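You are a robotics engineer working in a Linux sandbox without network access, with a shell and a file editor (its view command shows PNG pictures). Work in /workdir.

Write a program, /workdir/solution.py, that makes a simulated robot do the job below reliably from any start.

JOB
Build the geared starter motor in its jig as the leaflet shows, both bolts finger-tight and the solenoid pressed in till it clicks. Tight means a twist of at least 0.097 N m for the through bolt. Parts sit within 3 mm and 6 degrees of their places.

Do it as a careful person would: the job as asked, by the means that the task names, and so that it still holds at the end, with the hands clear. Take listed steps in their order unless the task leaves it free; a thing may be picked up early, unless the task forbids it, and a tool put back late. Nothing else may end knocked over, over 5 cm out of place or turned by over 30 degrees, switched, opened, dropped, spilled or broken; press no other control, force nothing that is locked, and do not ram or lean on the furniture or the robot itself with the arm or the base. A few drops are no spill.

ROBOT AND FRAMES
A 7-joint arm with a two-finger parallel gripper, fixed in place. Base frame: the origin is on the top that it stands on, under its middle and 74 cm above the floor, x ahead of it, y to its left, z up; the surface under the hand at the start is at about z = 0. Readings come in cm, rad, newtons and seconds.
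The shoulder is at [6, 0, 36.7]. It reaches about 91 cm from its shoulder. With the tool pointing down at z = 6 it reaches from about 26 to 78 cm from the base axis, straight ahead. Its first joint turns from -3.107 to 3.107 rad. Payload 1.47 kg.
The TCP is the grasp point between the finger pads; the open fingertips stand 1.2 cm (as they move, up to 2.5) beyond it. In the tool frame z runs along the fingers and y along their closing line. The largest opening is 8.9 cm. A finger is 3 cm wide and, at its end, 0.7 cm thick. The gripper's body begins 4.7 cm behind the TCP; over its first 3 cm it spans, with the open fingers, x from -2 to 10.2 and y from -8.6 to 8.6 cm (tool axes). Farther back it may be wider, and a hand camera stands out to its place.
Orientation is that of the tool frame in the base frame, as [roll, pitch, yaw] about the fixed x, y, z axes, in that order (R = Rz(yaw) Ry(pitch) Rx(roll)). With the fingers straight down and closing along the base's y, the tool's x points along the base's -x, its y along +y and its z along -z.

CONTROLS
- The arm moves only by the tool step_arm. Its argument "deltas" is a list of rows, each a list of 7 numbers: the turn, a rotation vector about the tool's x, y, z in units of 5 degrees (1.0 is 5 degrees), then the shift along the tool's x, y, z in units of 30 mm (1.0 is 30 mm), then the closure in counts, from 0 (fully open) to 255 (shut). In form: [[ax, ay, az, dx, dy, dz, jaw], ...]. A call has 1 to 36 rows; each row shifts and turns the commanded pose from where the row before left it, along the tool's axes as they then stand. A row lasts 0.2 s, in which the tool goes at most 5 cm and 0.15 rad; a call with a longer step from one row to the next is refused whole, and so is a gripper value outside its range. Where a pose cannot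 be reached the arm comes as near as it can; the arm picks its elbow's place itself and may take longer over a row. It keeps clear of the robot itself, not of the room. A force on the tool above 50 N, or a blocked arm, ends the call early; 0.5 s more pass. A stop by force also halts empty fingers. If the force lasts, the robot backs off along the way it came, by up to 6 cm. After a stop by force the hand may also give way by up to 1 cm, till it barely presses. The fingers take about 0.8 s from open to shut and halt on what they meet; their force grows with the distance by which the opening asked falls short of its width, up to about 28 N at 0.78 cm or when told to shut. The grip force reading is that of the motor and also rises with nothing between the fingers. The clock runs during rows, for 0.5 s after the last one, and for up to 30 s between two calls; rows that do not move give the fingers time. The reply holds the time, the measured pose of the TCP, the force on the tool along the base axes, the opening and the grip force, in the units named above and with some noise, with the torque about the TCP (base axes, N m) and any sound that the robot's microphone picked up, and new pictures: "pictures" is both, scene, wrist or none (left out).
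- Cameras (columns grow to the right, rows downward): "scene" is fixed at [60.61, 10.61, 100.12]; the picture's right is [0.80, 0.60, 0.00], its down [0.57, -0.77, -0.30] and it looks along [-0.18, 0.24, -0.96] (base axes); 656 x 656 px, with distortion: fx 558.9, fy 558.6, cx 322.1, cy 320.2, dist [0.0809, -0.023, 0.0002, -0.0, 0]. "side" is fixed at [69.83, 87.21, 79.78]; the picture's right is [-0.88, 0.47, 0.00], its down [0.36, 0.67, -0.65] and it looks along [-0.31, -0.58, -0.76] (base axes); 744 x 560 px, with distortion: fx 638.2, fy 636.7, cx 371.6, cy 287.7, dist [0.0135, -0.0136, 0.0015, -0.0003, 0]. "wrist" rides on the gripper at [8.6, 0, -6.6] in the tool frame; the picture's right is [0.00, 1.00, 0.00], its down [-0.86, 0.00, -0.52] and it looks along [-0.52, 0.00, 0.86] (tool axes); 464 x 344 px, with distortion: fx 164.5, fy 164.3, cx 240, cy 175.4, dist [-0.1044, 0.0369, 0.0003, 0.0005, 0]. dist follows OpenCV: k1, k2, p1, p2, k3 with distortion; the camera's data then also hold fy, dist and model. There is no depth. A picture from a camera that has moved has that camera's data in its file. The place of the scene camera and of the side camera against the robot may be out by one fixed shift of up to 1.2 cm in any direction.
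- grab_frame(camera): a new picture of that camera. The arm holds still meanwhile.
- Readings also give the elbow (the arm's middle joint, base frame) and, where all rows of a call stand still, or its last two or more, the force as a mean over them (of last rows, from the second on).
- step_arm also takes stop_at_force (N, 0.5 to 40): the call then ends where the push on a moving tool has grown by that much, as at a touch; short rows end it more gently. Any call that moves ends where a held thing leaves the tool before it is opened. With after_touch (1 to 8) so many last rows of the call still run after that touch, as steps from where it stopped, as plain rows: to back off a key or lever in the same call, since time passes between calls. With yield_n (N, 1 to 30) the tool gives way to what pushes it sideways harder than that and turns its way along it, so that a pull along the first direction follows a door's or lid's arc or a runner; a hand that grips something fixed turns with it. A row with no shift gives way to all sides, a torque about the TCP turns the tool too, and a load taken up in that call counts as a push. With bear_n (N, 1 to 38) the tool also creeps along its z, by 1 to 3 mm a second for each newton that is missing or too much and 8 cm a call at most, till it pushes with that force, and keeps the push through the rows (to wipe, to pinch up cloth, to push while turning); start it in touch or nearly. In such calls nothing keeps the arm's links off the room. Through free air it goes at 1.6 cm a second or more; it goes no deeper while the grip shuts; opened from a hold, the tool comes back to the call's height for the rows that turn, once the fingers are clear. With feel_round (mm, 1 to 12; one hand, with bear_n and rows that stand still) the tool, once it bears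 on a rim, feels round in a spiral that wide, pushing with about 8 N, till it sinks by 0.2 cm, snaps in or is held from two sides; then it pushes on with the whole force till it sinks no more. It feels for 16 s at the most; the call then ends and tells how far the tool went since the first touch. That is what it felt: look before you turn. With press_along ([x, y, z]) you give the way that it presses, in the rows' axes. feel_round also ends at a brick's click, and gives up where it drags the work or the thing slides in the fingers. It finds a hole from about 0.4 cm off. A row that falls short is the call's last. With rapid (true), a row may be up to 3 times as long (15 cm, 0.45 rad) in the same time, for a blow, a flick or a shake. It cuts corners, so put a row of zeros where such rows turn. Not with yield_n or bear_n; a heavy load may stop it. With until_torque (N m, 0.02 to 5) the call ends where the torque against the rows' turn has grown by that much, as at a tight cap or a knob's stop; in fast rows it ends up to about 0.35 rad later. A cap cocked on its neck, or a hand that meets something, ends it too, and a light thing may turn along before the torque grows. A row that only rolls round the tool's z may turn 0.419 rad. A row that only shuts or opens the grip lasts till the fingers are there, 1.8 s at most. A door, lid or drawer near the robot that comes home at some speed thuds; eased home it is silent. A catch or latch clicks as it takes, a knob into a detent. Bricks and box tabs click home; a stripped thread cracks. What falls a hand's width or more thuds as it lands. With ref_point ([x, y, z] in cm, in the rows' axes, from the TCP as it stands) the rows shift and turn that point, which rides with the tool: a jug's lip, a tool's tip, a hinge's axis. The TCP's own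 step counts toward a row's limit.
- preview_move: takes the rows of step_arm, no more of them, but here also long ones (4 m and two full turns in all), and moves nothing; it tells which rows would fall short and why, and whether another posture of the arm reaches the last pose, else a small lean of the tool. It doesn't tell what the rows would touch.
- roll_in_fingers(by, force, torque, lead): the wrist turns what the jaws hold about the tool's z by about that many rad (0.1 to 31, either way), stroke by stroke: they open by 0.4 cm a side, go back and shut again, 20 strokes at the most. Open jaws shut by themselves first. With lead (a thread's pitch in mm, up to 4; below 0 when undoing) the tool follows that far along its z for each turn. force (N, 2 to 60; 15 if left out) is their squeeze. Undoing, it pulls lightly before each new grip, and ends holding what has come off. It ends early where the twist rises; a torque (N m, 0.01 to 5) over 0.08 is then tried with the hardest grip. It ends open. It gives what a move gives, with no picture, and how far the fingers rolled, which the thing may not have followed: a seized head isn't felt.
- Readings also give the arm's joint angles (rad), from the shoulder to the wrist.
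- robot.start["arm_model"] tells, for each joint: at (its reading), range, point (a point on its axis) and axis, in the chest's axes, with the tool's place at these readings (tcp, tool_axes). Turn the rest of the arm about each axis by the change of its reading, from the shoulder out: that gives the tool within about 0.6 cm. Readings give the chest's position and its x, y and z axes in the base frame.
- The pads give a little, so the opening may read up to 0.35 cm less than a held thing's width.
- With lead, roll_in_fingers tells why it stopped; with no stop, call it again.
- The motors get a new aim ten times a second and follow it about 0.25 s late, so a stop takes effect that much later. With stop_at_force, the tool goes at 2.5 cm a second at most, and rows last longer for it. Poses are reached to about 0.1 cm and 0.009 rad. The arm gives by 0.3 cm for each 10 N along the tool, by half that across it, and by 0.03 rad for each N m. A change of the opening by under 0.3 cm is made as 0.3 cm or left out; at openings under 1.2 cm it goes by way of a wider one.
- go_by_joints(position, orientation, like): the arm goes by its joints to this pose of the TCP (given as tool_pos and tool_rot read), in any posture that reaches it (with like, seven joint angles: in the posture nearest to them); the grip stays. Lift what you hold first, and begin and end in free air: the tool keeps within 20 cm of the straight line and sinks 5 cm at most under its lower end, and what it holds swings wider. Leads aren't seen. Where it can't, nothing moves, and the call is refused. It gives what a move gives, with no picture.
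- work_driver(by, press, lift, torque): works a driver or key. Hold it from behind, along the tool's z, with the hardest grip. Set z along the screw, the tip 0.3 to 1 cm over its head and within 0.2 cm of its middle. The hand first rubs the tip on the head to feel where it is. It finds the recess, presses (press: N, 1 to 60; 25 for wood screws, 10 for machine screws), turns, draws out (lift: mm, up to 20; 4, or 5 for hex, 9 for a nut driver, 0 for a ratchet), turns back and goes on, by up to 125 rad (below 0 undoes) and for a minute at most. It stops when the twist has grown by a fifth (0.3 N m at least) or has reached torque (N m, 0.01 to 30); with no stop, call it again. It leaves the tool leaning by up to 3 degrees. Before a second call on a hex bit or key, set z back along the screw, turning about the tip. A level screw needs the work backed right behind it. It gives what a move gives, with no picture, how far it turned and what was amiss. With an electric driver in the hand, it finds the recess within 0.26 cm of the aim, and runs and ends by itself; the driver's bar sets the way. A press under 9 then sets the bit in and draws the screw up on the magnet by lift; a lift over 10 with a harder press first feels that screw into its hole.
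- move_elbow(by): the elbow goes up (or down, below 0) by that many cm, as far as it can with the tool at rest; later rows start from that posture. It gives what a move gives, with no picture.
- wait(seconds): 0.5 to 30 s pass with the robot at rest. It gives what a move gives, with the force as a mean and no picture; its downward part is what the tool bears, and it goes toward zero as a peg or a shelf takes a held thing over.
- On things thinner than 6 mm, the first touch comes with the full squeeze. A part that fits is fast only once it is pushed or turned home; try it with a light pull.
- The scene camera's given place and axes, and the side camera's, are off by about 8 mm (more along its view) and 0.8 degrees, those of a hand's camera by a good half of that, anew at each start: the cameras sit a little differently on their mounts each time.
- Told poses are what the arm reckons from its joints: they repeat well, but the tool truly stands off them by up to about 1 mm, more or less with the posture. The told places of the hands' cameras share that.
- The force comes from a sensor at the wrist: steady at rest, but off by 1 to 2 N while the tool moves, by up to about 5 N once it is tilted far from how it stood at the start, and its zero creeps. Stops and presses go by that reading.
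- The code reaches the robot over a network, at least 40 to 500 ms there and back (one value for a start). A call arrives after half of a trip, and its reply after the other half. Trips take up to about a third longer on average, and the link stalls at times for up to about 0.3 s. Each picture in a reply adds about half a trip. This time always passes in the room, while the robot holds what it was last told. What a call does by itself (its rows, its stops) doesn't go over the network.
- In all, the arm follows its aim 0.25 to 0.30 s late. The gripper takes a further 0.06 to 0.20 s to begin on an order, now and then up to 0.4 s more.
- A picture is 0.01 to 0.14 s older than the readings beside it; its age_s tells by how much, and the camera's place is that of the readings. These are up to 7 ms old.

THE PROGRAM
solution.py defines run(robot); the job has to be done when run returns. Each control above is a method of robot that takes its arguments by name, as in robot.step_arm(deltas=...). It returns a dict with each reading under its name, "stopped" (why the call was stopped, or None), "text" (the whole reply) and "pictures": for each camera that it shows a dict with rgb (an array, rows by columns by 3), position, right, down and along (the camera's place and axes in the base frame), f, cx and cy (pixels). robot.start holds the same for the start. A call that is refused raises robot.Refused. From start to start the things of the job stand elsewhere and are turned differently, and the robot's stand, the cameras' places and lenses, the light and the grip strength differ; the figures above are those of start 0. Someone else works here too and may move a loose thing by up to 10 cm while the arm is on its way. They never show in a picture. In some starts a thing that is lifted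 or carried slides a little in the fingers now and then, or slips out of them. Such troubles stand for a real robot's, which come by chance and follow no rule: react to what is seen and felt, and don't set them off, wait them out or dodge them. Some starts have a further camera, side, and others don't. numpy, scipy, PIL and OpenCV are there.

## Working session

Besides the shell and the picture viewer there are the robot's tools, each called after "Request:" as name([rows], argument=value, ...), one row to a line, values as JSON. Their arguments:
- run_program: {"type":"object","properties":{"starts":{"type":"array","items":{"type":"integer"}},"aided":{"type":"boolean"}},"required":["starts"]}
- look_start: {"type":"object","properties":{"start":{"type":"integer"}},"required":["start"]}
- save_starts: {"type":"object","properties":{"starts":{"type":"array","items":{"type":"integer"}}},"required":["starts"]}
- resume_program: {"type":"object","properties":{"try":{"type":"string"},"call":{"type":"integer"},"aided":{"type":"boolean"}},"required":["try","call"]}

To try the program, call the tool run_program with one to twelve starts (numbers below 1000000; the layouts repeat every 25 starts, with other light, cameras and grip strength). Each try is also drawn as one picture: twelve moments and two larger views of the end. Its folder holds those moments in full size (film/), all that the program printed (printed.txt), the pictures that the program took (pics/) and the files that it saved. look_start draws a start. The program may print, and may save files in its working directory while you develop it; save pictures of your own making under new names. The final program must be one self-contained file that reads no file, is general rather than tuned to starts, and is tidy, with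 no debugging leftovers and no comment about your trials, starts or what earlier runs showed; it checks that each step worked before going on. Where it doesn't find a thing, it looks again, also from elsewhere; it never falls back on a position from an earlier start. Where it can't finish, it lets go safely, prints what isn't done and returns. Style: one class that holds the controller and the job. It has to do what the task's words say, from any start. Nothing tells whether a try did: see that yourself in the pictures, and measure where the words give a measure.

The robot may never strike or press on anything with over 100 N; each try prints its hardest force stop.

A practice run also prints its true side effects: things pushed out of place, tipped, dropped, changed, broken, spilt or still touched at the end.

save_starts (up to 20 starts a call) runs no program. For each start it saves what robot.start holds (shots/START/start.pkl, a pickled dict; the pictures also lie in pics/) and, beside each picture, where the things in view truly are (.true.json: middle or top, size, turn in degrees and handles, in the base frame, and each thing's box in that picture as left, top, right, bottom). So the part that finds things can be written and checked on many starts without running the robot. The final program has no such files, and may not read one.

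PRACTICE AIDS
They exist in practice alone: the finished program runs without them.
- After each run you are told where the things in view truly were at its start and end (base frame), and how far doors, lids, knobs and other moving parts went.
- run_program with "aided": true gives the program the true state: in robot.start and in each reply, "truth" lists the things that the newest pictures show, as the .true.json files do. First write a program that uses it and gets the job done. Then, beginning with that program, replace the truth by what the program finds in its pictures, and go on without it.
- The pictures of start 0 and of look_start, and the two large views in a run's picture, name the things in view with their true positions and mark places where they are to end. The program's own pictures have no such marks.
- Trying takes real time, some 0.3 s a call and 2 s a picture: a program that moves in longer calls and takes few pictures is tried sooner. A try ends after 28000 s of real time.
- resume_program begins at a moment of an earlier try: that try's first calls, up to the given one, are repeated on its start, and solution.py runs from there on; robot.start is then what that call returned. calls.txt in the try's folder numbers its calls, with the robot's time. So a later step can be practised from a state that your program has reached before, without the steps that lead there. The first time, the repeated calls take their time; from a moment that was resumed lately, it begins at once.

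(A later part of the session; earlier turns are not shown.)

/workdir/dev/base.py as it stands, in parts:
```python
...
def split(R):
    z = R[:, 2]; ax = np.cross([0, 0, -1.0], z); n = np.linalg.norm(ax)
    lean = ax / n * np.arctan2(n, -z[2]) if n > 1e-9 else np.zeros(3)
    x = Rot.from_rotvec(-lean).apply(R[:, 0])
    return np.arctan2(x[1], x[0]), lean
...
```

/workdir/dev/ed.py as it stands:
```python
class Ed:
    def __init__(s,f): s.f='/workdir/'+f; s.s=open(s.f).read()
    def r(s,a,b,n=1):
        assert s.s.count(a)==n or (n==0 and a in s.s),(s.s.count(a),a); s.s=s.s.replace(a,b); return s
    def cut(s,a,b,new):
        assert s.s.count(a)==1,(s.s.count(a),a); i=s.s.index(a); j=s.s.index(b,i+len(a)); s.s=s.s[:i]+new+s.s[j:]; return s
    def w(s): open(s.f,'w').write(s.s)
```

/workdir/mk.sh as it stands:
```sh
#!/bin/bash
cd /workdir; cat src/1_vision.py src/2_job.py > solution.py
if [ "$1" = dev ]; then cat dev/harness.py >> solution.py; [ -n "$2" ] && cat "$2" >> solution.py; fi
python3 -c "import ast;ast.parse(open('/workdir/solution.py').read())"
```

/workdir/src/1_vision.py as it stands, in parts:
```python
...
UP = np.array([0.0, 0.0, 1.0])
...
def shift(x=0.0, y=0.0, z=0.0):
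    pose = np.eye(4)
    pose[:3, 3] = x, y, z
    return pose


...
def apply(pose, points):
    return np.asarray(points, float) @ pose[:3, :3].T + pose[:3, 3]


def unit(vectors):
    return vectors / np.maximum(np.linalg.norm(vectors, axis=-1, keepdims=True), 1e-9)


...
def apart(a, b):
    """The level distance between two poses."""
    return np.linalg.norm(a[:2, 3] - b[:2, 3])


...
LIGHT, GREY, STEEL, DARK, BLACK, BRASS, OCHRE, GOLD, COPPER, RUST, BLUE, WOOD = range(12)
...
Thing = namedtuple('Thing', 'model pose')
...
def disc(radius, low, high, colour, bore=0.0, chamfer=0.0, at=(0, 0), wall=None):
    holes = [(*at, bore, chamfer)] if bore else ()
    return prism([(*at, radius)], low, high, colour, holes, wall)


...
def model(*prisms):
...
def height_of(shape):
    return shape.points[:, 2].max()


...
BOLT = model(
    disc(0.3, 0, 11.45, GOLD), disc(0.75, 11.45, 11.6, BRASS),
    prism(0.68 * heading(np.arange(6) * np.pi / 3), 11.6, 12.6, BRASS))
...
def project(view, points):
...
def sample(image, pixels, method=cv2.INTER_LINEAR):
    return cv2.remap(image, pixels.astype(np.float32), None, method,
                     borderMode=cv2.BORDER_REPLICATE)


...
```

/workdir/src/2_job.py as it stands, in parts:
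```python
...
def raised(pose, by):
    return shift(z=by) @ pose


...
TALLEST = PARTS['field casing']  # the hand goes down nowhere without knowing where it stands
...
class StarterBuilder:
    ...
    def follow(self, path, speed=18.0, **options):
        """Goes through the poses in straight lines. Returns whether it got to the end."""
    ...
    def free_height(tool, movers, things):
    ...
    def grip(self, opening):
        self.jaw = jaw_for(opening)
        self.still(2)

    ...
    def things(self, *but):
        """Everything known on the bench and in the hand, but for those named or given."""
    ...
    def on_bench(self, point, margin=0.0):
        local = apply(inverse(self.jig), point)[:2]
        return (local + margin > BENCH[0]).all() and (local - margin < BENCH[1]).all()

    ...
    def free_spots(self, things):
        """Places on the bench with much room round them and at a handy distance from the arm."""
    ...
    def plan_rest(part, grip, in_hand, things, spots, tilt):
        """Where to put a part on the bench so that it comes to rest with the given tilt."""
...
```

```bash
cd /workdir && PYTHONPATH=dev python3 - <<'E'
from ed import Ed
Ed('src/1_vision.py').r('''        left, middle, right = (sample(view.maps[GOLD], project(view, points + side * unit(np.cross(sight, UP))))
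                               for side in (-0.55, 0, 0.55))
''','''        across = unit(np.cross(sight, UP))
        left, middle, right = (sample(view.maps[GOLD], project(view, points + side * across))
                               for side in (-0.55, 0, 0.55))
''').w()
Ed('src/2_job.py').r('''            if self.on_bench(point, 3) and not roofed and all(np.linalg.norm(point - old) > 3 for old in tried):
''','''            fresh = all(np.linalg.norm(point - old) > 3 for old in tried)
            if fresh and self.on_bench(point, 3) and not roofed:
''').r('''        spots = apply(self.jig, [(x, y, 0) for x in range(-32, 41, 4) for y in range(-18, 7, 4)]) * (1, 1, 0)
        return sorted(spots, key=merit, reverse=True)[:8]
''','''        grid = [(x, y, 0) for x in range(-32, 41, 4) for y in range(-18, 7, 4)]
        return sorted(apply(self.jig, grid) * (1, 1, 0), key=merit, reverse=True)[:8]
''').r('''        things, goal = self.things('held'), None
        for tilt in (0.0, part.fallen.tilt):
            goal = goal or self.plan_rest(part, self.hold, self.in_hand, things, self.free_spots(things), tilt)
''','''        things = self.things('held')
        spots, goal = self.free_spots(things), None
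        for tilt in (0.0, part.fallen.tilt):
            goal = goal or self.plan_rest(part, self.hold, self.in_hand, things, spots, tilt)
''').r('''        # A part that has slid down along the camera's line of sight seems higher than it is.
''','''        # A part that has slid along the camera's line of sight seems higher than it is.
''').w()
E
./mk.sh; python3 -c "import solution; print('ok')"; wc solution.py; tail -5 solution.py; md5sum solution.py; rm -rf __pycache__
```

```text
ok
 2021 12084 98959 solution.py
            print(f'Stopped, as {trouble}. Not done: {"; ".join(left)}.')


def run(robot):
    StarterBuilder(robot).work()
68874c8563c04ca2c1da7c522b046ce7  solution.py
```

Request:
run_program(starts=[62,63,64,65,66,67,68,69,70,71,72,73])

```text
start 62: the program ran to its end; ended at 912 s after 307 calls; force stops 0; side effects: none; picture: runs/030_start62/film.png
truly, at the start (base frame, cm): drive shaft middle [15.9, -33.5, 3.5], turned 161.0 degrees; planet gear middle [38.6, -44.5, 0.5], turned 138.0 degrees; planet gear middle [20.7, -18.1, 0.5], turned 22.0 degrees; planet gear middle [19.2, -42.0, 0.5], turned 176.0 degrees; ring gear middle [26.9, -51.1, 1.2], turned -61.0 degrees; gear shield middle [40.8, -32.2, 0.7], turned 7.0 degrees; armature middle [19.7, -14.0, 7.6], turned 90.0 degrees; field casing middle [17.8, -52.9, 4.1], turned -96.0 degrees; brush plate middle [45.9, -46.3, 0.7], turned -174.0 degrees; end cover middle [33.2, -69.9, 1.6], turned -171.0 degrees; through bolt middle [29.2, -4.5, 6.3], turned 90.0 degrees; through bolt middle [22.8, -4.5, 6.3], turned 90.0 degrees; solenoid middle [35.3, -14.0, 7.9], turned 90.0 degrees; leaflet middle [-0.8, -39.3, 13.3], turned 97.0 degrees
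truly, at the end (base frame, cm): drive shaft middle [25.0, -31.0, 4.5], turned -30.0 degrees; planet gear middle [25.7, -29.9, 7.5], turned 94.0 degrees; planet gear middle [23.7, -31.0, 7.5], turned -150.0 degrees; planet gear middle [25.7, -32.2, 7.5], turned 119.0 degrees; ring gear middle [25.0, -31.0, 7.2], turned -89.0 degrees; gear shield middle [25.0, -31.0, 8.8], turned -6.0 degrees; armature middle [25.0, -31.0, 11.9], turned 75.0 degrees; field casing middle [25.1, -31.0, 10.1], turned -81.0 degrees; brush plate middle [25.0, -31.0, 14.8], turned 180.0 degrees; end cover middle [25.0, -31.0, 16.1], turned -91.0 degrees; through bolt middle [25.0, -35.0, 11.3], turned -21.0 degrees; through bolt middle [25.0, -27.0, 11.3], turned 25.0 degrees; solenoid middle [30.6, -31.0, 8.5], turned 89.0 degrees; leaflet middle [-0.8, -39.3, 13.3], turned 97.0 degrees
The starter motor is built.

start 63: the program ran to its end; ended at 1122 s after 341 calls; force stops 0; side effects: none; picture: runs/030_start63/film.png
truly, at the start (base frame, cm): drive shaft middle [58.8, 34.1, 3.5], turned 175.0 degrees; planet gear middle [47.5, 36.8, 0.5], turned 37.0 degrees; planet gear middle [80.1, 27.1, 0.5], turned -172.0 degrees; planet gear middle [57.6, 42.9, 0.5], turned -80.0 degrees; ring gear middle [82.2, 9.3, 1.2], turned -87.0 degrees; gear shield middle [49.1, 43.4, 0.7], turned 7.0 degrees; armature middle [29.0, 19.7, 7.6], turned -180.0 degrees; field casing middle [68.2, 17.9, 4.1], turned 137.0 degrees; brush plate middle [67.4, 36.4, 0.7], turned -143.0 degrees; end cover middle [79.0, 39.4, 1.6], turned -92.0 degrees; through bolt middle [19.5, 29.2, 6.3], turned -180.0 degrees; through bolt middle [19.5, 22.8, 6.3], turned -180.0 degrees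; solenoid middle [29.0, 35.3, 7.9], turned -180.0 degrees; leaflet middle [39.6, -2.2, 13.3], turned -169.0 degrees
truly, at the end (base frame, cm): drive shaft middle [46.0, 25.0, 4.5], turned 60.0 degrees; planet gear middle [46.0, 23.7, 7.5], turned -128.0 degrees; planet gear middle [44.9, 25.7, 7.5], turned -37.0 degrees; planet gear middle [47.2, 25.7, 7.5], turned -95.0 degrees; ring gear middle [46.1, 25.1, 7.2], turned -57.0 degrees; gear shield middle [46.1, 25.1, 8.8], turned -7.0 degrees; armature middle [46.0, 25.1, 11.9], turned 165.0 degrees; field casing middle [46.1, 25.0, 10.1], turned 151.0 degrees; brush plate middle [46.0, 25.0, 14.9], turned -90.0 degrees; end cover middle [46.0, 25.0, 16.1], turned -1.0 degrees; through bolt middle [50.0, 25.0, 11.3], turned 78.0 degrees; through bolt middle [42.0, 25.0, 11.3], turned 111.0 degrees; solenoid middle [46.0, 30.6, 8.5], turned -180.0 degrees; leaflet middle [39.6, -2.2, 13.3], turned -169.0 degrees
Trying again, as no drive shaft is seen where the hand gets at it.
The starter motor is built.

start 64: the program ran to its end; ended at 1273 s after 414 calls; force stops 0; side effects: none; picture: runs/030_start64/film.png
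truly, at the start (base frame, cm): drive shaft middle [34.5, 20.3, 3.5], turned -91.0 degrees; planet gear middle [56.7, 35.9, 0.5], turned 89.0 degrees; planet gear middle [29.9, 30.9, 0.5], turned -80.0 degrees; planet gear middle [49.5, 53.9, 0.5], turned 27.0 degrees; ring gear middle [75.3, 45.2, 1.2], turned 129.0 degrees; gear shield middle [40.7, 45.3, 0.7], turned -21.0 degrees; armature middle [24.0, 24.7, 7.6], turned -180.0 degrees; field casing middle [53.7, 43.2, 4.1], turned 157.0 degrees; brush plate middle [64.0, 48.0, 0.7], turned 37.0 degrees; end cover middle [75.7, 30.4, 1.6], turned 9.0 degrees; through bolt middle [14.5, 34.2, 6.3], turned -180.0 degrees; through bolt middle [14.5, 27.8, 6.3], turned -180.0 degrees; solenoid middle [24.0, 40.3, 7.9], turned -180.0 degrees; leaflet middle [51.2, 3.3, 13.3], turned 175.0 degrees
truly, at the end (base frame, cm): drive shaft middle [41.0, 30.0, 4.5], turned -60.0 degrees; planet gear middle [42.2, 30.7, 7.5], turned 165.0 degrees; planet gear middle [39.8, 30.7, 7.5], turned -94.0 degrees; planet gear middle [41.0, 28.7, 7.5], turned 12.0 degrees; ring gear middle [41.0, 30.0, 7.2], turned 156.0 degrees; gear shield middle [41.0, 30.1, 8.8], turned -4.0 degrees; armature middle [41.0, 30.0, 11.9], turned 166.0 degrees; field casing middle [41.0, 30.1, 10.1], turned 157.0 degrees; brush plate middle [41.0, 30.0, 14.9], turned -1.0 degrees; end cover middle [41.0, 30.0, 16.1], turned -1.0 degrees; through bolt middle [45.0, 30.0, 11.3], turned 81.0 degrees; through bolt middle [37.0, 30.0, 11.3], turned 46.0 degrees; solenoid middle [41.0, 35.6, 8.5], turned -180.0 degrees; leaflet middle [51.2, 3.3, 13.3], turned 175.0 degrees
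Trying again, as the arm was stopped on its way.
Trying again, as the arm was stopped on its way.
Trying again, as the arm was stopped on its way.
The starter motor is built.

start 65: the program ran to its end; ended at 1400 s after 397 calls; force stops 0; side effects: starter drive on the floor; picture: runs/030_start65/film.png
truly, at the start (base frame, cm): drive shaft middle [34.0, 24.2, 3.5], turned -18.0 degrees; planet gear middle [54.8, 0.5, 0.5], turned 0.0 degrees; planet gear middle [49.9, -23.7, 0.5], turned -75.0 degrees; planet gear middle [80.9, -26.0, 0.5], turned 18.0 degrees; ring gear middle [64.4, -2.2, 1.2], turned -83.0 degrees; gear shield middle [52.4, 10.1, 0.7], turned 149.0 degrees; armature middle [27.4, 0.5, 7.6], turned 135.0 degrees; field casing middle [59.0, -19.2, 4.1], turned -79.0 degrees; brush plate middle [68.8, -29.5, 0.7], turned 39.0 degrees; end cover middle [71.0, -17.7, 1.6], turned -43.0 degrees; through bolt middle [27.4, 13.9, 6.3], turned 135.0 degrees; through bolt middle [22.8, 9.4, 6.3], turned 135.0 degrees; solenoid middle [38.4, 11.5, 7.9], turned 135.0 degrees; leaflet middle [27.0, -31.3, 13.3], turned 150.0 degrees
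truly, at the end (base frame, cm): drive shaft middle [136.0, -18.1, -72.3], turned -113.0 degrees; planet gear middle [54.8, 0.5, 0.5], turned 0.0 degrees; planet gear middle [49.9, -23.7, 0.5], turned -75.0 degrees; planet gear middle [80.9, -26.0, 0.5], turned 18.0 degrees; ring gear middle [64.4, -2.2, 1.2], turned -83.0 degrees; gear shield middle [52.4, 10.1, 0.7], turned 149.0 degrees; armature middle [27.4, 0.5, 7.6], turned 135.0 degrees; field casing middle [59.0, -19.2, 4.1], turned -79.0 degrees; brush plate middle [68.8, -29.5, 0.7], turned 39.0 degrees; end cover middle [71.0, -17.7, 1.6], turned -43.0 degrees; through bolt middle [27.4, 13.9, 6.3], turned 135.0 degrees; through bolt middle [22.8, 9.4, 6.3], turned 135.0 degrees; solenoid middle [38.4, 11.5, 7.9], turned 135.0 degrees; scrap tray middle [-1.8, 35.0, 1.8], turned 135.0 degrees
Trying again, as the arm was stopped on its way.
The drive shaft is not to be seen.
The drive shaft is not to be seen.
Stopped, as the drive shaft could not be put in. Not done: the drive shaft is not in its place; the planet gear 1 is not in its place; the planet gear 2 is not in its place; the planet gear 3 is not in its place; the ring gear is not in its place; the gear shield is not in its place; the armature is not in its place; the field casing is not in its place; the brush plate is not in its place; the end cover is not in its place; the through bolt 1 is not in its place; the through bolt 2 is not in its place; the solenoid is not in its place; the bolts are not tight; the solenoid is not pressed in.

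start 66: the program ran to its end; ended at 865 s after 293 calls; force stops 0; side effects: none; picture: runs/030_start66/film.png
truly, at the start (base frame, cm): drive shaft middle [37.9, 15.8, 3.5], turned -153.0 degrees; planet gear middle [34.8, 37.4, 0.5], turned 23.0 degrees; planet gear middle [71.6, 8.8, 0.5], turned 113.0 degrees; planet gear middle [59.5, 44.8, 0.5], turned -8.0 degrees; ring gear middle [50.0, 43.2, 1.2], turned -132.0 degrees; gear shield middle [65.8, 45.9, 0.7], turned -94.0 degrees; armature middle [29.0, 19.7, 7.6], turned -180.0 degrees; field casing middle [60.3, 20.4, 4.1], turned 42.0 degrees; brush plate middle [57.2, 30.1, 0.7], turned 2.0 degrees; end cover middle [77.9, 34.1, 1.6], turned -52.0 degrees; through bolt middle [19.5, 29.2, 6.3], turned -180.0 degrees; through bolt middle [19.5, 22.8, 6.3], turned -180.0 degrees; solenoid middle [29.0, 35.3, 7.9], turned -180.0 degrees
truly, at the end (base frame, cm): drive shaft middle [46.0, 25.1, 4.5], turned -60.0 degrees; planet gear middle [44.9, 25.7, 7.5], turned -7.0 degrees; planet gear middle [47.2, 25.8, 7.5], turned 141.0 degrees; planet gear middle [46.0, 23.7, 7.5], turned 66.0 degrees; ring gear middle [46.1, 25.0, 7.2], turned -147.0 degrees; gear shield middle [46.1, 25.0, 8.8], turned -78.0 degrees; armature middle [46.1, 25.0, 11.9], turned 165.0 degrees; field casing middle [46.1, 25.0, 10.1], turned 57.0 degrees; brush plate middle [46.0, 25.0, 14.8], turned -2.0 degrees; end cover middle [46.0, 25.0, 16.1], turned -1.0 degrees; through bolt middle [50.0, 25.0, 11.3], turned 76.0 degrees; through bolt middle [42.0, 25.0, 11.3], turned 97.0 degrees; solenoid middle [46.0, 30.6, 8.5], turned 180.0 degrees; leaflet middle [39.6, -2.0, 13.3], turned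 -175.0 degrees
The starter motor is built.

start 67: the program ran to its end; ended at 881 s after 283 calls; force stops 0; side effects: none; picture: runs/030_start67/film.png
truly, at the start (base frame, cm): drive shaft middle [45.7, -26.3, 3.5], turned 128.0 degrees; planet gear middle [22.1, -39.6, 0.5], turned -95.0 degrees; planet gear middle [28.2, -40.7, 0.5], turned 65.0 degrees; planet gear middle [43.5, -62.4, 0.5], turned 149.0 degrees; ring gear middle [44.9, -34.7, 1.2], turned 167.0 degrees; gear shield middle [21.8, -64.0, 0.7], turned 112.0 degrees; armature middle [19.7, -14.0, 7.6], turned 90.0 degrees; field casing middle [31.3, -63.2, 4.1], turned 135.0 degrees; brush plate middle [23.6, -50.0, 0.7], turned 111.0 degrees; end cover middle [38.7, -45.9, 1.6], turned 4.0 degrees; through bolt middle [29.2, -4.5, 6.3], turned 90.0 degrees; through bolt middle [22.8, -4.5, 6.3], turned 90.0 degrees; solenoid middle [35.3, -14.0, 7.9], turned 90.0 degrees; leaflet middle [-1.2, -34.7, 13.3], turned 75.0 degrees
truly, at the end (base frame, cm): drive shaft middle [25.0, -31.0, 4.5], turned -150.0 degrees; planet gear middle [23.7, -31.0, 7.5], turned -170.0 degrees; planet gear middle [25.7, -29.8, 7.5], turned -131.0 degrees; planet gear middle [25.7, -32.2, 7.5], turned 150.0 degrees; ring gear middle [25.0, -31.0, 7.2], turned -149.0 degrees; gear shield middle [25.0, -31.0, 8.8], turned 97.0 degrees; armature middle [25.0, -31.0, 11.9], turned 75.0 degrees; field casing middle [25.1, -31.1, 10.1], turned 147.0 degrees; brush plate middle [25.0, -31.0, 14.8], turned 90.0 degrees; end cover middle [25.0, -31.0, 16.1], turned 90.0 degrees; through bolt middle [25.0, -35.0, 11.3], turned -10.0 degrees; through bolt middle [25.0, -27.0, 11.3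], turned 23.0 degrees; solenoid middle [30.6, -31.0, 8.5], turned 91.0 degrees; leaflet middle [-1.2, -34.7, 13.3], turned 75.0 degrees
The starter motor is built.

start 68: the program ran to its end; ended at 1145 s after 379 calls; force stops 0; side effects: none; picture: runs/030_start68/film.png
truly, at the start (base frame, cm): drive shaft middle [46.6, 10.0, 3.5], turned -60.0 degrees; planet gear middle [50.8, -21.5, 0.5], turned -142.0 degrees; planet gear middle [36.6, -1.6, 0.5], turned 9.0 degrees; planet gear middle [62.4, 10.7, 0.5], turned -148.0 degrees; ring gear middle [65.1, -0.2, 1.2], turned -144.0 degrees; gear shield middle [75.1, -6.1, 0.7], turned -82.0 degrees; armature middle [30.9, 4.0, 7.6], turned 135.0 degrees; field casing middle [62.2, -25.5, 4.1], turned -134.0 degrees; brush plate middle [75.3, -20.1, 0.7], turned -170.0 degrees; end cover middle [56.1, -14.4, 1.6], turned -148.0 degrees; through bolt middle [30.9, 17.5, 6.3], turned 135.0 degrees; through bolt middle [26.4, 12.9, 6.3], turned 135.0 degrees; solenoid middle [41.9, 15.1, 7.9], turned 135.0 degrees; scrap tray middle [1.8, 38.5, 1.8], turned 135.0 degrees
truly, at the end (base frame, cm): ring gear middle [46.7, -4.2, 7.2], turned -144.0 degrees; gear shield middle [46.8, -4.2, 8.8], turned 17.0 degrees; armature middle [46.7, -4.2, 11.9], turned 25.0 degrees; field casing middle [46.8, -4.3, 10.1], turned -149.0 degrees; brush plate middle [46.8, -4.2, 14.9], turned 134.0 degrees; end cover middle [46.6, -4.3, 16.1], turned -45.0 degrees; through bolt middle [49.5, -7.1, 11.3], turned 33.0 degrees; through bolt middle [43.8, -1.4, 11.3], turned 9.0 degrees; solenoid middle [50.6, -0.3, 8.5], turned 133.0 degrees; leaflet middle [35.0, -25.9, 13.3], turned 139.0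 degrees
Trying again, as the arm was stopped on its way.
Trying again, as the arm was stopped on its way.
Trying again, as the arm was stopped on its way.
Trying again, as the field casing did not come up.
The starter motor is built.

start 69: the program ran to its end; ended at 926 s after 283 calls; force stops 0; side effects: none; picture: runs/030_start69/film.png
truly, at the start (base frame, cm): drive shaft middle [24.2, 19.5, 3.5], turned 152.0 degrees; planet gear middle [52.3, 8.4, 0.5], turned -114.0 degrees; planet gear middle [57.4, 4.4, 0.5], turned 142.0 degrees; planet gear middle [49.1, -17.0, 0.5], turned 121.0 degrees; ring gear middle [73.2, -10.9, 1.2], turned 25.0 degrees; gear shield middle [56.3, -26.4, 0.7], turned -61.0 degrees; armature middle [30.9, 4.0, 7.6], turned 135.0 degrees; field casing middle [60.2, -8.3, 4.1], turned -19.0 degrees; brush plate middle [80.7, -18.7, 0.7], turned -161.0 degrees; end cover middle [70.9, -25.2, 1.6], turned -131.0 degrees; through bolt middle [30.9, 17.5, 6.3], turned 135.0 degrees; through bolt middle [26.4, 12.9, 6.3], turned 135.0 degrees; solenoid middle [41.9, 15.1, 7.9], turned 135.0 degrees; scrap tray middle [1.8, 38.5, 1.8], turned 135.0 degrees
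truly, at the end (base frame, cm): drive shaft middle [46.7, -4.3, 4.5], turned 16.0 degrees; planet gear middle [46.4, -2.9, 7.5], turned -53.0 degrees; planet gear middle [45.8, -5.3, 7.5], turned -38.0 degrees; planet gear middle [48.0, -4.6, 7.5], turned 166.0 degrees; ring gear middle [46.8, -4.3, 7.2], turned 116.0 degrees; gear shield middle [46.8, -4.2, 8.8], turned -30.0 degrees; armature middle [46.7, -4.3, 11.9], turned 121.0 degrees; field casing middle [46.8, -4.3, 10.1], turned -19.0 degrees; brush plate middle [46.7, -4.3, 14.8], turned -135.0 degrees; end cover middle [46.6, -4.3, 16.1], turned -45.0 degrees; through bolt middle [49.5, -7.1, 11.3], turned 26.0 degrees; through bolt middle [43.8, -1.4, 11.3], turned -8.0 degrees; solenoid middle [50.6, -0.3, 8.5], turned 134.0 degrees; leaflet middle [32.2, -29.5, 13.3], turned 136.0 degrees
The starter motor is built.

start 70: the program ran to its end; ended at 990 s after 306 calls; force stops 0; side effects: none; picture: runs/030_start70/film.png
truly, at the start (base frame, cm): drive shaft middle [41.4, -18.2, 3.5], turned -38.0 degrees; planet gear middle [34.4, -9.1, 0.5], turned 155.0 degrees; planet gear middle [74.4, -16.7, 0.5], turned -92.0 degrees; planet gear middle [73.6, -7.2, 0.5], turned -87.0 degrees; ring gear middle [60.2, -20.1, 1.2], turned 3.0 degrees; gear shield middle [68.4, -13.8, 0.7], turned 16.0 degrees; armature middle [30.9, -3.0, 7.6], turned 135.0 degrees; field casing middle [72.2, -37.3, 4.1], turned -26.0 degrees; brush plate middle [59.4, 4.6, 0.7], turned -45.0 degrees; end cover middle [78.5, -26.4, 1.6], turned 156.0 degrees; through bolt middle [30.9, 10.4, 6.3], turned 135.0 degrees; through bolt middle [26.4, 5.9, 6.3], turned 135.0 degrees; solenoid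 middle [41.9, 8.0, 7.9], turned 135.0 degrees; leaflet middle [28.2, -29.0, 13.3], turned 136.0 degrees
truly, at the end (base frame, cm): drive shaft middle [46.7, -11.3, 4.5], turned 16.0 degrees; planet gear middle [48.1, -11.7, 7.5], turned 36.0 degrees; planet gear middle [45.7, -12.3, 7.5], turned -47.0 degrees; planet gear middle [46.3, -10.0, 7.5], turned -161.0 degrees; ring gear middle [46.8, -11.3, 7.2], turned 48.0 degrees; gear shield middle [46.8, -11.4, 8.8], turned 16.0 degrees; armature middle [46.7, -11.4, 11.9], turned 120.0 degrees; field casing middle [46.8, -11.3, 10.1], turned -9.0 degrees; brush plate middle [46.7, -11.4, 14.9], turned -136.0 degrees; end cover middle [46.6, -11.3, 16.1], turned 134.0 degrees; through bolt middle [49.5, -14.2, 11.3], turned 31.0 degrees; through bolt middle [43.8, -8.5, 11.3], turned 98.0 degrees; solenoid middle [50.6, -7.4, 8.5], turned 134.0 degrees; leaflet middle [28.2, -29.0, 13.3], turned 136.0 degrees
The starter motor is built.

start 71: the program ran to its end; ended at 1023 s after 317 calls; force stops 0; side effects: none; picture: runs/030_start71/film.png
truly, at the start (base frame, cm): drive shaft middle [31.0, 46.7, 3.5], turned 90.0 degrees; planet gear middle [34.9, 28.3, 0.5], turned -140.0 degrees; planet gear middle [41.0, 47.1, 0.5], turned -148.0 degrees; planet gear middle [52.8, 37.6, 0.5], turned -154.0 degrees; ring gear middle [60.6, 33.9, 1.2], turned -149.0 degrees; gear shield middle [75.6, 5.0, 0.7], turned 147.0 degrees; armature middle [29.0, 19.7, 7.6], turned -180.0 degrees; field casing middle [59.1, 18.6, 4.1], turned -33.0 degrees; brush plate middle [40.0, 39.3, 0.7], turned 158.0 degrees; end cover middle [79.8, 27.1, 1.6], turned 155.0 degrees; through bolt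 middle [19.5, 29.2, 6.3], turned -180.0 degrees; through bolt middle [19.5, 22.8, 6.3], turned -180.0 degrees; solenoid middle [29.0, 35.3, 7.9], turned -180.0 degrees; leaflet middle [47.1, 1.7, 13.3], turned 178.0 degrees
truly, at the end (base frame, cm): drive shaft middle [46.0, 25.0, 4.5], turned -179.0 degrees; planet gear middle [44.9, 25.7, 7.5], turned -156.0 degrees; planet gear middle [47.2, 25.8, 7.5], turned 178.0 degrees; planet gear middle [46.1, 23.7, 7.5], turned 17.0 degrees; ring gear middle [46.1, 25.1, 7.2], turned -164.0 degrees; gear shield middle [46.1, 25.1, 8.8], turned 142.0 degrees; armature middle [46.0, 25.1, 11.9], turned 165.0 degrees; field casing middle [46.1, 25.1, 10.1], turned -18.0 degrees; brush plate middle [46.0, 25.0, 14.8], turned 90.0 degrees; end cover middle [46.0, 25.0, 16.1], turned 179.0 degrees; through bolt middle [50.0, 25.0, 11.3], turned 76.0 degrees; through bolt middle [42.0, 25.0, 11.3], turned 96.0 degrees; solenoid middle [46.0, 30.6, 8.5], turned 180.0 degrees; leaflet middle [47.1, 1.7, 13.3], turned 178.0 degrees
The starter motor is built.

start 72: the program ran to its end; ended at 953 s after 300 calls; force stops 0; side effects: none; picture: runs/030_start72/film.png
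truly, at the start (base frame, cm): drive shaft middle [40.2, 2.5, 3.5], turned 179.0 degrees; planet gear middle [71.5, -7.7, 0.5], turned -36.0 degrees; planet gear middle [61.4, -20.8, 0.5], turned 65.0 degrees; planet gear middle [51.6, -15.1, 0.5], turned 82.0 degrees; ring gear middle [61.4, 8.9, 1.2], turned -44.0 degrees; gear shield middle [78.0, -6.4, 0.7], turned -54.0 degrees; armature middle [30.9, 4.0, 7.6], turned 135.0 degrees; field casing middle [61.1, -34.7, 4.1], turned -136.0 degrees; brush plate middle [72.5, -16.7, 0.7], turned -173.0 degrees; end cover middle [71.7, -30.1, 1.6], turned 128.0 degrees; through bolt middle [30.9, 17.5, 6.3], turned 135.0 degrees; through bolt middle [26.4, 12.9, 6.3], turned 135.0 degrees; solenoid middle [41.9, 15.1, 7.9], turned 135.0 degrees; leaflet middle [32.9, -22.0, 13.3], turned 139.0 degrees
truly, at the end (base frame, cm): drive shaft middle [46.6, -4.2, 4.5], turned -104.0 degrees; planet gear middle [45.7, -5.2, 7.5], turned 23.0 degrees; planet gear middle [46.3, -2.9, 7.5], turned 36.0 degrees; planet gear middle [48.0, -4.5, 7.5], turned 112.0 degrees; ring gear middle [46.7, -4.2, 7.2], turned -59.0 degrees; gear shield middle [46.7, -4.3, 8.8], turned -113.0 degrees; armature middle [46.7, -4.3, 11.9], turned 135.0 degrees; field casing middle [46.7, -4.2, 10.1], turned -106.0 degrees; brush plate middle [46.7, -4.2, 14.8], turned 135.0 degrees; end cover middle [46.7, -4.2, 16.1], turned 134.0 degrees; through bolt middle [49.5, -7.1, 11.3], turned 35.0 degrees; through bolt middle [43.8, -1.4, 11.3], turned 51.0 degrees; solenoid middle [50.6, -0.3, 8.5], turned 135.0 degrees; leaflet middle [32.9, -22.0, 13.3], turned 139.0 degrees
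The starter motor is built.

start 73: the program ran to its end; ended at 1602 s after 543 calls; force stops 0; side effects: starter yoke on the floor; picture: runs/030_start73/film.png
truly, at the start (base frame, cm): drive shaft middle [42.3, -18.1, 3.5], turned 2.0 degrees; planet gear middle [15.6, -24.0, 0.5], turned -83.0 degrees; planet gear middle [42.5, -44.5, 0.5], turned -47.0 degrees; planet gear middle [16.1, -37.7, 0.5], turned 88.0 degrees; ring gear middle [39.7, -37.0, 1.2], turned -170.0 degrees; gear shield middle [45.3, -64.2, 0.7], turned -17.0 degrees; armature middle [19.7, -14.0, 7.6], turned 90.0 degrees; field casing middle [27.4, -44.0, 4.1], turned -173.0 degrees; brush plate middle [41.3, -51.7, 0.7], turned -154.0 degrees; end cover middle [32.3, -63.3, 1.6], turned -13.0 degrees; through bolt middle [29.2, -4.5, 6.3], turned 90.0 degrees; through bolt middle [22.8, -4.5, 6.3], turned 90.0 degrees; solenoid middle [35.3, -14.0, 7.9], turned 90.0 degrees; leaflet middle [-3.1, -40.5, 13.3], turned 98.0 degrees
truly, at the end (base frame, cm): ring gear middle [25.0, -31.0, 7.2], turned 146.0 degrees; gear shield middle [25.0, -30.9, 8.8], turned -17.0 degrees; armature middle [25.0, -30.9, 11.9], turned 75.0 degrees; field casing middle [118.5, -49.0, -70.9], turned -90.0 degrees; brush plate middle [41.3, -51.7, 0.7], turned -154.0 degrees; end cover middle [32.3, -63.3, 1.6], turned -13.0 degrees; through bolt middle [29.2, -4.5, 6.3], turned 90.0 degrees; through bolt middle [22.8, -4.5, 6.3], turned 90.0 degrees; solenoid middle [35.3, -14.0, 7.9], turned 90.0 degrees
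Trying again, as the arm was stopped on its way.
Trying again, as the arm was stopped on its way.
The field casing is not to be seen.
The field casing is not to be seen.
Stopped, as the field casing could not be put in. Not done: the field casing is not in its place; the brush plate is not in its place; the end cover is not in its place; the through bolt 1 is not in its place; the through bolt 2 is not in its place; the solenoid is not in its place; the bolts are not tight; the solenoid is not pressed in.
```

```bash
cd /workdir && cp solution.py dev/solution_030.py; ls runs/030_start65 runs/030_start65/film | head -30; sed -n 24,50p runs/030_start65/calls.txt | cut -c1-220
```

```text
runs/030_start65:
calls.txt
film
film.png
pics
printed.txt
solution.py

runs/030_start65/film:
00_0s.png
01_28s.png
02_67s.png
03_115s.png
04_203s.png
05_267s.png
06_465s.png
07_658s.png
08_860s.png
09_1012s.png
10_1202s.png
11_1400s.png
24 48.1 s step_arm
25 48.9 s step_arm
26 51.2 s step_arm
27 53.9 s step_arm
28 54.7 s step_arm
29 56.9 s step_arm
30 57.7 s step_arm
31 59.7 s step_arm
32 61.8 s step_arm
33 63.3 s step_arm
34 64.5 s step_arm
35 67.2 s step_arm
36 68.6 s move_elbow
37 68.7 s grab_frame
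38 70.6 s grab_frame
39 75.5 s step_arm
40 78.8 s step_arm
41 79.7 s step_arm
42 84.2 s step_arm
43 85.1 s step_arm
44 89.7 s step_arm
45 90.6 s step_arm
46 108.3 s step_arm
47 109.1 s step_arm
48 113.7 s step_arm
49 114.6 s step_arm
50 119.2 s step_arm
```

```bash
cd /workdir && grep -n -i -E "left|thud" runs/030_start*/calls.txt | cut -c1-220 | head -30; ls runs/030_start73/pics | head -100 | tr '\n' ' '
```

```text
000_scene.json 000_scene.png 000_side.json 000_side.png 000_wrist.json 000_wrist.png 002_scene.json 002_scene.png 007_scene.json 007_scene.png 008_side.json 008_side.png 009_scene.json 009_scene.png 012_wrist.json 012_wrist.png 014_wrist.json 014_wrist.png 017_wrist.json 017_wrist.png 019_wrist.json 019_wrist.png 022_wrist.json 022_wrist.png 024_wrist.json 024_wrist.png 027_wrist.json 027_wrist.png 031_wrist.json 031_wrist.png 035_wrist.json 035_wrist.png 038_wrist.json 038_wrist.png 042_wrist.json 042_wrist.png 048_wrist.json 048_wrist.png 052_wrist.json 052_wrist.png 056_wrist.json 056_wrist.png 059_wrist.json 059_wrist.png 064_wrist.json 064_wrist.png 070_wrist.json 070_wrist.png 073_wrist.json 073_wrist.png 077_wrist.json 077_wrist.png 079_wrist.json 079_wrist.png 083_wrist.json 083_wrist.png 089_wrist.json 089_wrist.png 091_wrist.json 091_wrist.png 095_wrist.json 095_wrist.png 097_wrist.json 097_wrist.png 101_wrist.json 101_wrist.png 107_wrist.json 107_wrist.png 109_wrist.json 109_wrist.png 113_wrist.json 113_wrist.png 115_wrist.json 115_wrist.png 119_wrist.json 119_wrist.png 125_wrist.json 125_wrist.png 127_wrist.json 127_wrist.png 131_wrist.json 131_wrist.png 133_wrist.json 133_wrist.png 136_wrist.json 136_wrist.png 142_wrist.json 142_wrist.png 144_wrist.json 144_wrist.png 148_wrist.json 148_wrist.png 150_wrist.json 150_wrist.png 153_wrist.json 153_wrist.png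 159_wrist.json 159_wrist.png 161_wrist.json 161_wrist.png 
```

View /workdir/runs/030_start65/film.png

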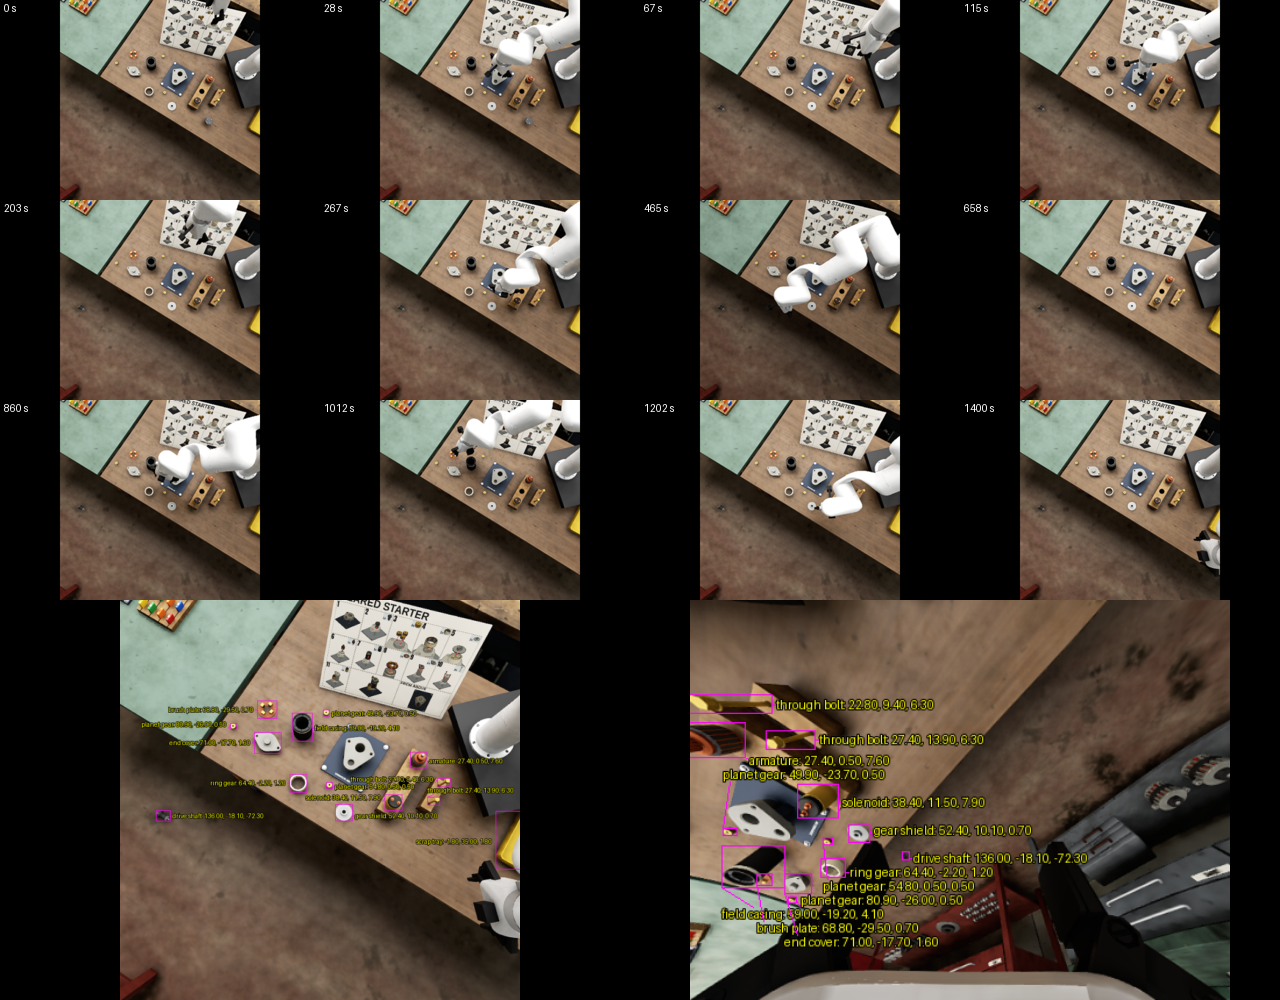

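```bash
cd /workdir && python3 - <<'E'
import glob,re
for f in sorted(glob.glob('runs/0[12]*_*/printed.txt')):
    L=open(f).read().split('\n'); part=None; g=None
    for i,l in enumerate(L):
        m=re.match(r'== (pick|place|set_down) (.*) after',l)
        if m: part=m[2]; ph=m[1]
        m=re.match(r'\s+#(\d+) t([\d.]+) .* p \[([^\]]*)\].* w ([\d.]+) ([\d.]+)',l)
        if not m: continue
        p=[float(x) for x in m[3].split(',')]; t=float(m[2])
        if part and ph=='pick' and 'pict' in l and float(m[5])>8: g=(t,p)
        if 'left the tool' in l and g:
            ins=next((x for x in L[i:i+150] if x.startswith('!! INSPECT') and ' at ' in x),'')
            print(f.split('/')[1][:11],m[1],part[:12],ph,'up %.1f'%(p[2]-g[1][2]),'side %.1f'%((p[0]-g[1][0])**2+(p[1]-g[1][1])**2)**.5,re.sub(r'\s+',' ',ins.split('err')[0][11:]))
E
```

```text
015_start1 70 planet gear  place up 9.8 side 8.0 
017_start1 29 drive shaft pick up 6.0 side 0.1 
017_start2 64 planet gear  place up 9.9 side 14.0 
017_start2 75 planet gear  place up 9.7 side 3.9 
017_start8 44 planet gear  place up 9.9 side 5.5 
017_start8 161 brush plate pick up 4.1 side 0.1 
017_start8 201 through bolt pick up 5.0 side 0.0 
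019_start1 101 gear shield place up 9.7 side 19.0 
019_start1 126 armature place up 9.2 side 14.0 
019_start11 162 brush plate place up 9.9 side 11.5 
019_start11 188 end cover pick up 5.9 side 0.1 
019_start12 42 planet gear  place up 10.0 side 11.6 
019_start16 59 planet gear  pick up 5.9 side 0.1 
019_start16 271 solenoid place up 5.2 side 17.6 
019_start17 258 solenoid place up 4.8 side 17.6 
019_start8 76 planet gear  place up 9.8 side 22.0 
019_start8 186 through bolt place up 12.1 side 10.6 
021_start4 129 gear shield pick up 6.0 side 0.0 148 at [-18.9 -16.2 0.7] tilt 0 
021_start6 229 armature pick up -0.1 side 0.6 243 at [11.6 6.6 2. ] tilt 91 
021_start9 34 drive shaft pick up 5.2 side 0.1 55 at [ 5.1 -19. 3.5] tilt 0 
022_start0 265 field casing place up 9.9 side 3.0 275 at [-37.3 6.4 3.1] tilt 90 
022_start0 392 field casing pick up 6.0 side 0.0 400 at [-21.5 -18.5 3.1] tilt 90 
022_start0 477 through bolt place up 6.5 side 0.0 488 at [26.5 2.2 6.3] tilt 2 
022_start0 594 solenoid pick up 6.0 side 0.1 604 at [10.8 -8.8 3.4] tilt 39 
022_start20 472 solenoid place up 5.7 side 17.7 
023_start30 150 field casing place up 11.5 side 8.7 169 at [-9.6 10.5 3.1] tilt 90 
023_start31 66 planet gear  place up 9.8 side 5.0 75 at [-25.8 -1.5 0.5] tilt 0 
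023_start32 92 ring gear pick up 6.0 side 0.1 100 at [ 8.9 -18.8 1.2] tilt 0 
023_start34 150 field casing place up 18.3 side 8.2 168 at [-26.5 -0.4 4.9] tilt 157 
023_start34 200 field casing pick up 6.0 side 0.1 208 at [-16.1 -17.7 3. ] tilt 90 
024_start31 220 end cover place up 9.9 side 7.4 232 at [-38.9 -10.9 1.6] tilt 180 
024_start31 309 through bolt pick up 7.1 side 0.1 342 at [20.9 -5.8 4.8] tilt 37 
024_start31 327 through bolt place up 10.2 side 9.7 342 at [20.9 -5.8 4.8] tilt 37 
024_start34 310 through bolt pick up 1.2 side 0.1 318 at [ 4.2 0.8 11.3] tilt 5 
024_start37 62 drive shaft pick up 6.0 side 0.1 70 at [-2.7 9.1 3.5] tilt 0 
024_start37 146 planet gear  place up 13.8 side 16.4 158 at [ 20.7 -24.9 0.5] tilt 0 
025_start38 134 planet gear  place up 9.8 side 10.9 147 at [ -7.8 -12.3 0.4] tilt 0 
025_start43 113 gear shield pick up 5.2 side 0.1 121 at [-21.5 -18.5 0.7] tilt 0 
029_start53 147 field casing place up 9.9 side 4.5 156 at [-24.9 8.4 3.1] tilt 90 
029_start53 220 end cover place up 14.4 side 22.4 232 at [-25.6 -1.2 1.6] tilt 180 
029_start53 243 end cover pick up 6.0 side 0.0 252 at [-25.9 -2.2 1.6] tilt 180 
029_start55 138 field casing pick up 5.7 side 0.1 146 at [-19.7 5.1 4. ] tilt 0 
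029_start55 156 field casing place up 10.8 side 7.2 168 at [-27.6 0.7 3. ] tilt 90 
029_start58 33 drive shaft place up 9.9 side 4.1 43 at [ 9.4 -4.6 3.5] tilt 0 
029_start58 206 through bolt pick up 4.2 side 0.0 214 at [26.5 2.2 6.3] tilt 0 
029_start59 118 ring gear place up 9.9 side 15.2 129 at [-12.5 -14.7 1.2] tilt 0 
029_start60 102 planet gear  pick up 6.0 side 0.0 111 at [ 9.5 -12.9 0.5] tilt 0 
```

```bash
cd /workdir && sed -n 160,200p runs/030_start73/calls.txt | tr '\n' ';' | sed 's/step_arm//g'; ls runs/030_start73/pics | grep png | sed -n 50,75p | tr '\n' ' '
```

```text
160 367.9 s ;161 368.7 s ;162 385.5 s ;163 389.3 s ;164 390.2 s ;165 392.2 s ;166 393.1 s ;167 395.0 s ;168 395.9 s ;169 399.5 s ;170 400.9 s ;171 402.8 s ;172 405.7 s ;173 406.7 s move_elbow;174 406.8 s grab_frame;175 410.0 s grab_frame;176 416.4 s ;177 417.5 s move_elbow;178 421.1 s ;179 421.9 s ;180 426.5 s ;181 427.3 s ;182 431.9 s ;183 432.7 s ;184 447.9 s ;185 451.7 s ;186 453.2 s move_elbow;187 454.1 s ;188 458.6 s ;189 459.4 s ;190 464.0 s ;191 464.8 s ;192 477.7 s ;193 478.5 s ;194 483.4 s ;195 484.2 s ;196 489.1 s ;197 490.5 s move_elbow;198 491.4 s ;199 505.4 s ;200 506.7 s move_elbow;161_wrist.png 164_wrist.png 167_wrist.png 174_wrist.png 176_wrist.png 178_wrist.png 181_scene.png 182_side.png 184_wrist.png 186_wrist.png 189_wrist.png 192_wrist.png 195_wrist.png 199_wrist.png 201_wrist.png 203_wrist.png 209_scene.png 210_side.png 214_wrist.png 216_wrist.png 219_wrist.png 223_wrist.png 226_wrist.png 228_wrist.png 230_wrist.png 233_wrist.png 
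```

```bash
cd /workdir && PYTHONPATH=dev python3 - <<'E'
from ed import Ed
Ed('src/2_job.py').r('''CARRY_HEIGHT = 9.8
''','''TRAVEL_HEIGHT = 9.8  # over any part that stands on the bench
CARRY_HEIGHT = 4.0  # over all of them but the tallest
''').r('''IN_RACKS = [''','''LEEWAY = model(disc(13.1, 0, height_of(TALLEST.model), DARK))  # where someone may have moved it
IN_RACKS = [''').r('''        """Poses that lead over everything known to stand on the bench, up to over the goal."""
''','''        """Poses that lead over everything known to stand on the bench, up to over the goal.
        An upright part is kept low on the way, so that it has not far to fall."""
''').r('''        heights = np.array([self.free_height(pose, movers, things) for pose in path])
        heights = np.max([heights, np.r_[heights[1:], 0], np.r_[0, heights[:-1]]], 0)
        heights = np.maximum(heights, np.linspace(start[2], end[2], len(path)))
''','''        floor, least = TRAVEL_HEIGHT, np.linspace(start[2], end[2], len(path))
        if self.held and self.hold.usual:
            floor, least[1:-1] = max(CARRY_HEIGHT, TRAVEL_HEIGHT * np.linalg.norm(start[4:])), 0
            things += [Thing(LEEWAY, shift(*seen.pose[:2, 3]))
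                       for seen in self.loose if seen.model is TALLEST.model]
        heights = np.array([self.free_height(pose, movers, things, floor) for pose in path])
        heights = np.max([heights, np.r_[heights[1:], 0], np.r_[0, heights[:-1]], least], 0)
''').r('''            if self.follow(leg):
''','''            if self.follow(leg, 8.0 if self.held else 18.0):
''').r('''    def free_height(tool, movers, things):''','''    def free_height(tool, movers, things, floor):''').r('''raised(tool, CARRY_HEIGHT - points_of''','''raised(tool, floor - points_of''').r('''pose[2, 3] > CARRY_HEIGHT + 1''','''pose[2, 3] > TRAVEL_HEIGHT + 1''').r('''max(top + 2, CARRY_HEIGHT)''','''max(top + 2, TRAVEL_HEIGHT)''').r('''        way = seen.pose[:3, 2] if grip.usual and grip.way[2] > 0.8 else grip.way
        in_jig = apart(seen.pose, self.jig) < 7
        lift = max(6.0, (part.lead + 1) * in_jig)
''','''        upward, in_jig = grip.usual and grip.way[2] > 0.8, apart(seen.pose, self.jig) < 7
        way = seen.pose[:3, 2] if upward else grip.way
        lift = max(3.2 if upward and part.model is not BOLT else 6.0, (part.lead + 1) * in_jig)
''').w()
E
grep -n "CARRY_HEIGHT\|TRAVEL_HEIGHT" src/2_job.py dev/*.py | grep -v solution_ | cut -c1-150; cat dev/t1.py | head -40; cat dev/x_drop2.py | head -50
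```

```text
src/2_job.py:139:TRAVEL_HEIGHT = 9.8  # over any part that stands on the bench
src/2_job.py:140:CARRY_HEIGHT = 4.0  # over all of them but the tallest
src/2_job.py:308:        floor, least = TRAVEL_HEIGHT, np.linspace(start[2], end[2], len(path))
src/2_job.py:310:            floor, least[1:-1] = max(CARRY_HEIGHT, TRAVEL_HEIGHT * np.linalg.norm(start[4:])), 0
src/2_job.py:407:                if (pose[2, 3] > TRAVEL_HEIGHT + 1 and reachable(pose) and reachable(raised(pose, 6))
src/2_job.py:867:        self.travel(shift(*(max(top + 2, TRAVEL_HEIGHT) - low) * grip.way) @ grasp)
from show import *
import time
def builder(d,n,pic=False):
    b=StarterBuilder.__new__(StarterBuilder);s=dict((not pic and d['states'].get(n)) or d['pics'][n]['state'])
    b.held=PARTS.get(s.pop('held'));b.loose=[Sighting(MOD[x[0]],*x[1:]) for x in s.pop('loose')]
    b.fixed=[Thing(m,p) for m,p in zip((STAND,RACKS,LEAFLET),s.pop('fixed'))];h=s.pop('hold',None);b.hold=h and Grip(*h);b.hints=[Thing(MOD[x[0]],x[1]) for x in s.pop('hints',[])];b.tried_grasps=[];b.reply={'stopped':None};b.__dict__.update(s);return b
def nm(m): return next(k for k,v in MOD.items() if v is m)
if __name__=='__main__':
  np.set_printoptions(precision=2,suppress=True)
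  for run,n in (('017_start4',69),('017_start2',80),('017_start2',78)):
    d=load(run);v=getview(d,n);b=builder(d,n);t=time.time();k=len(b.loose)
    if not v.hand: seen=b.spot_jig(v,[b.jig],5);v=v._replace(pose=b.jig@inverse(seen)@v.pose);b.survey(v)
    else: b.review(v,b.tool)
    print(run,[(nm(s.model),s.pose[:3,3],round(s.score,2)) for s in b.loose[k:]],time.time()-t)
    for s in b.loose[k:]:
        t=time.time()
        try: print(polar(b.plan_grasp(PARTS['planet gear 3' if '4' in run else 'planet gear 2'],s)),time.time()-t)
        except Trouble as e: print(e,time.time()-t)
  d=load('017_start9')
  for n,p in ((39,1),(141,3)):
    b=builder(d,n);P=PARTS[f'planet gear {p}'];t=time.time();s,g=b.choose(P);ih=inverse(g)@s.pose;print(polar(g),polar(b.jig@b.plan_place(P,ih)@inverse(ih)),time.time()-t)

# dev only: lets go of some parts in the carry, to practise the recovery
_P = dict(default=0.35)
class _Dropper:
    def __init__(s, r, b): s.r = r; s.b = b; s.start = r.start; s.Refused = r.Refused; s.rng = None; s.plan = {}
    def __getattr__(s, n): return getattr(s.r, n)
    def step_arm(s, deltas, **k):
        b = s.b
        if b.held and not k and len(deltas) > 3 and b.held.name not in s.plan and _G.get('placing'):
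            s.rng = s.rng or np.random.default_rng(int(abs(b.jig[0, 3]) * 1e4))
            s.plan[b.held.name] = 1
            if s.rng.random() < _P.get(b.held.name.rstrip(' 123'), _P['default']):
                i = int(s.rng.integers(0, len(deltas))); jaw = jaw_for(b.opening + 2.5)
                print('!! DROPPING', b.held.name, 'call', _G['n'] + 1, 'row', i, 'of', len(deltas))
                s.r.step_arm(deltas=[r if j < i else r[:6] + [jaw] for j, r in enumerate(deltas)][:i + 3] + [[0] * 6 + [jaw]] * 2)
                o = s.r.step_arm(deltas=[[0] * 6 + [255]] * 2); o['stopped'] = 'left'
                return o
        return s.r.step_arm(deltas=deltas, **k)
_wrapm('place', before=lambda *a: _G.update(placing=1)); _wrapm('pick', before=lambda *a: _G.update(placing=0))
def _main(b):
    b.robot = _Dropper(b.robot, b); b.work()
```

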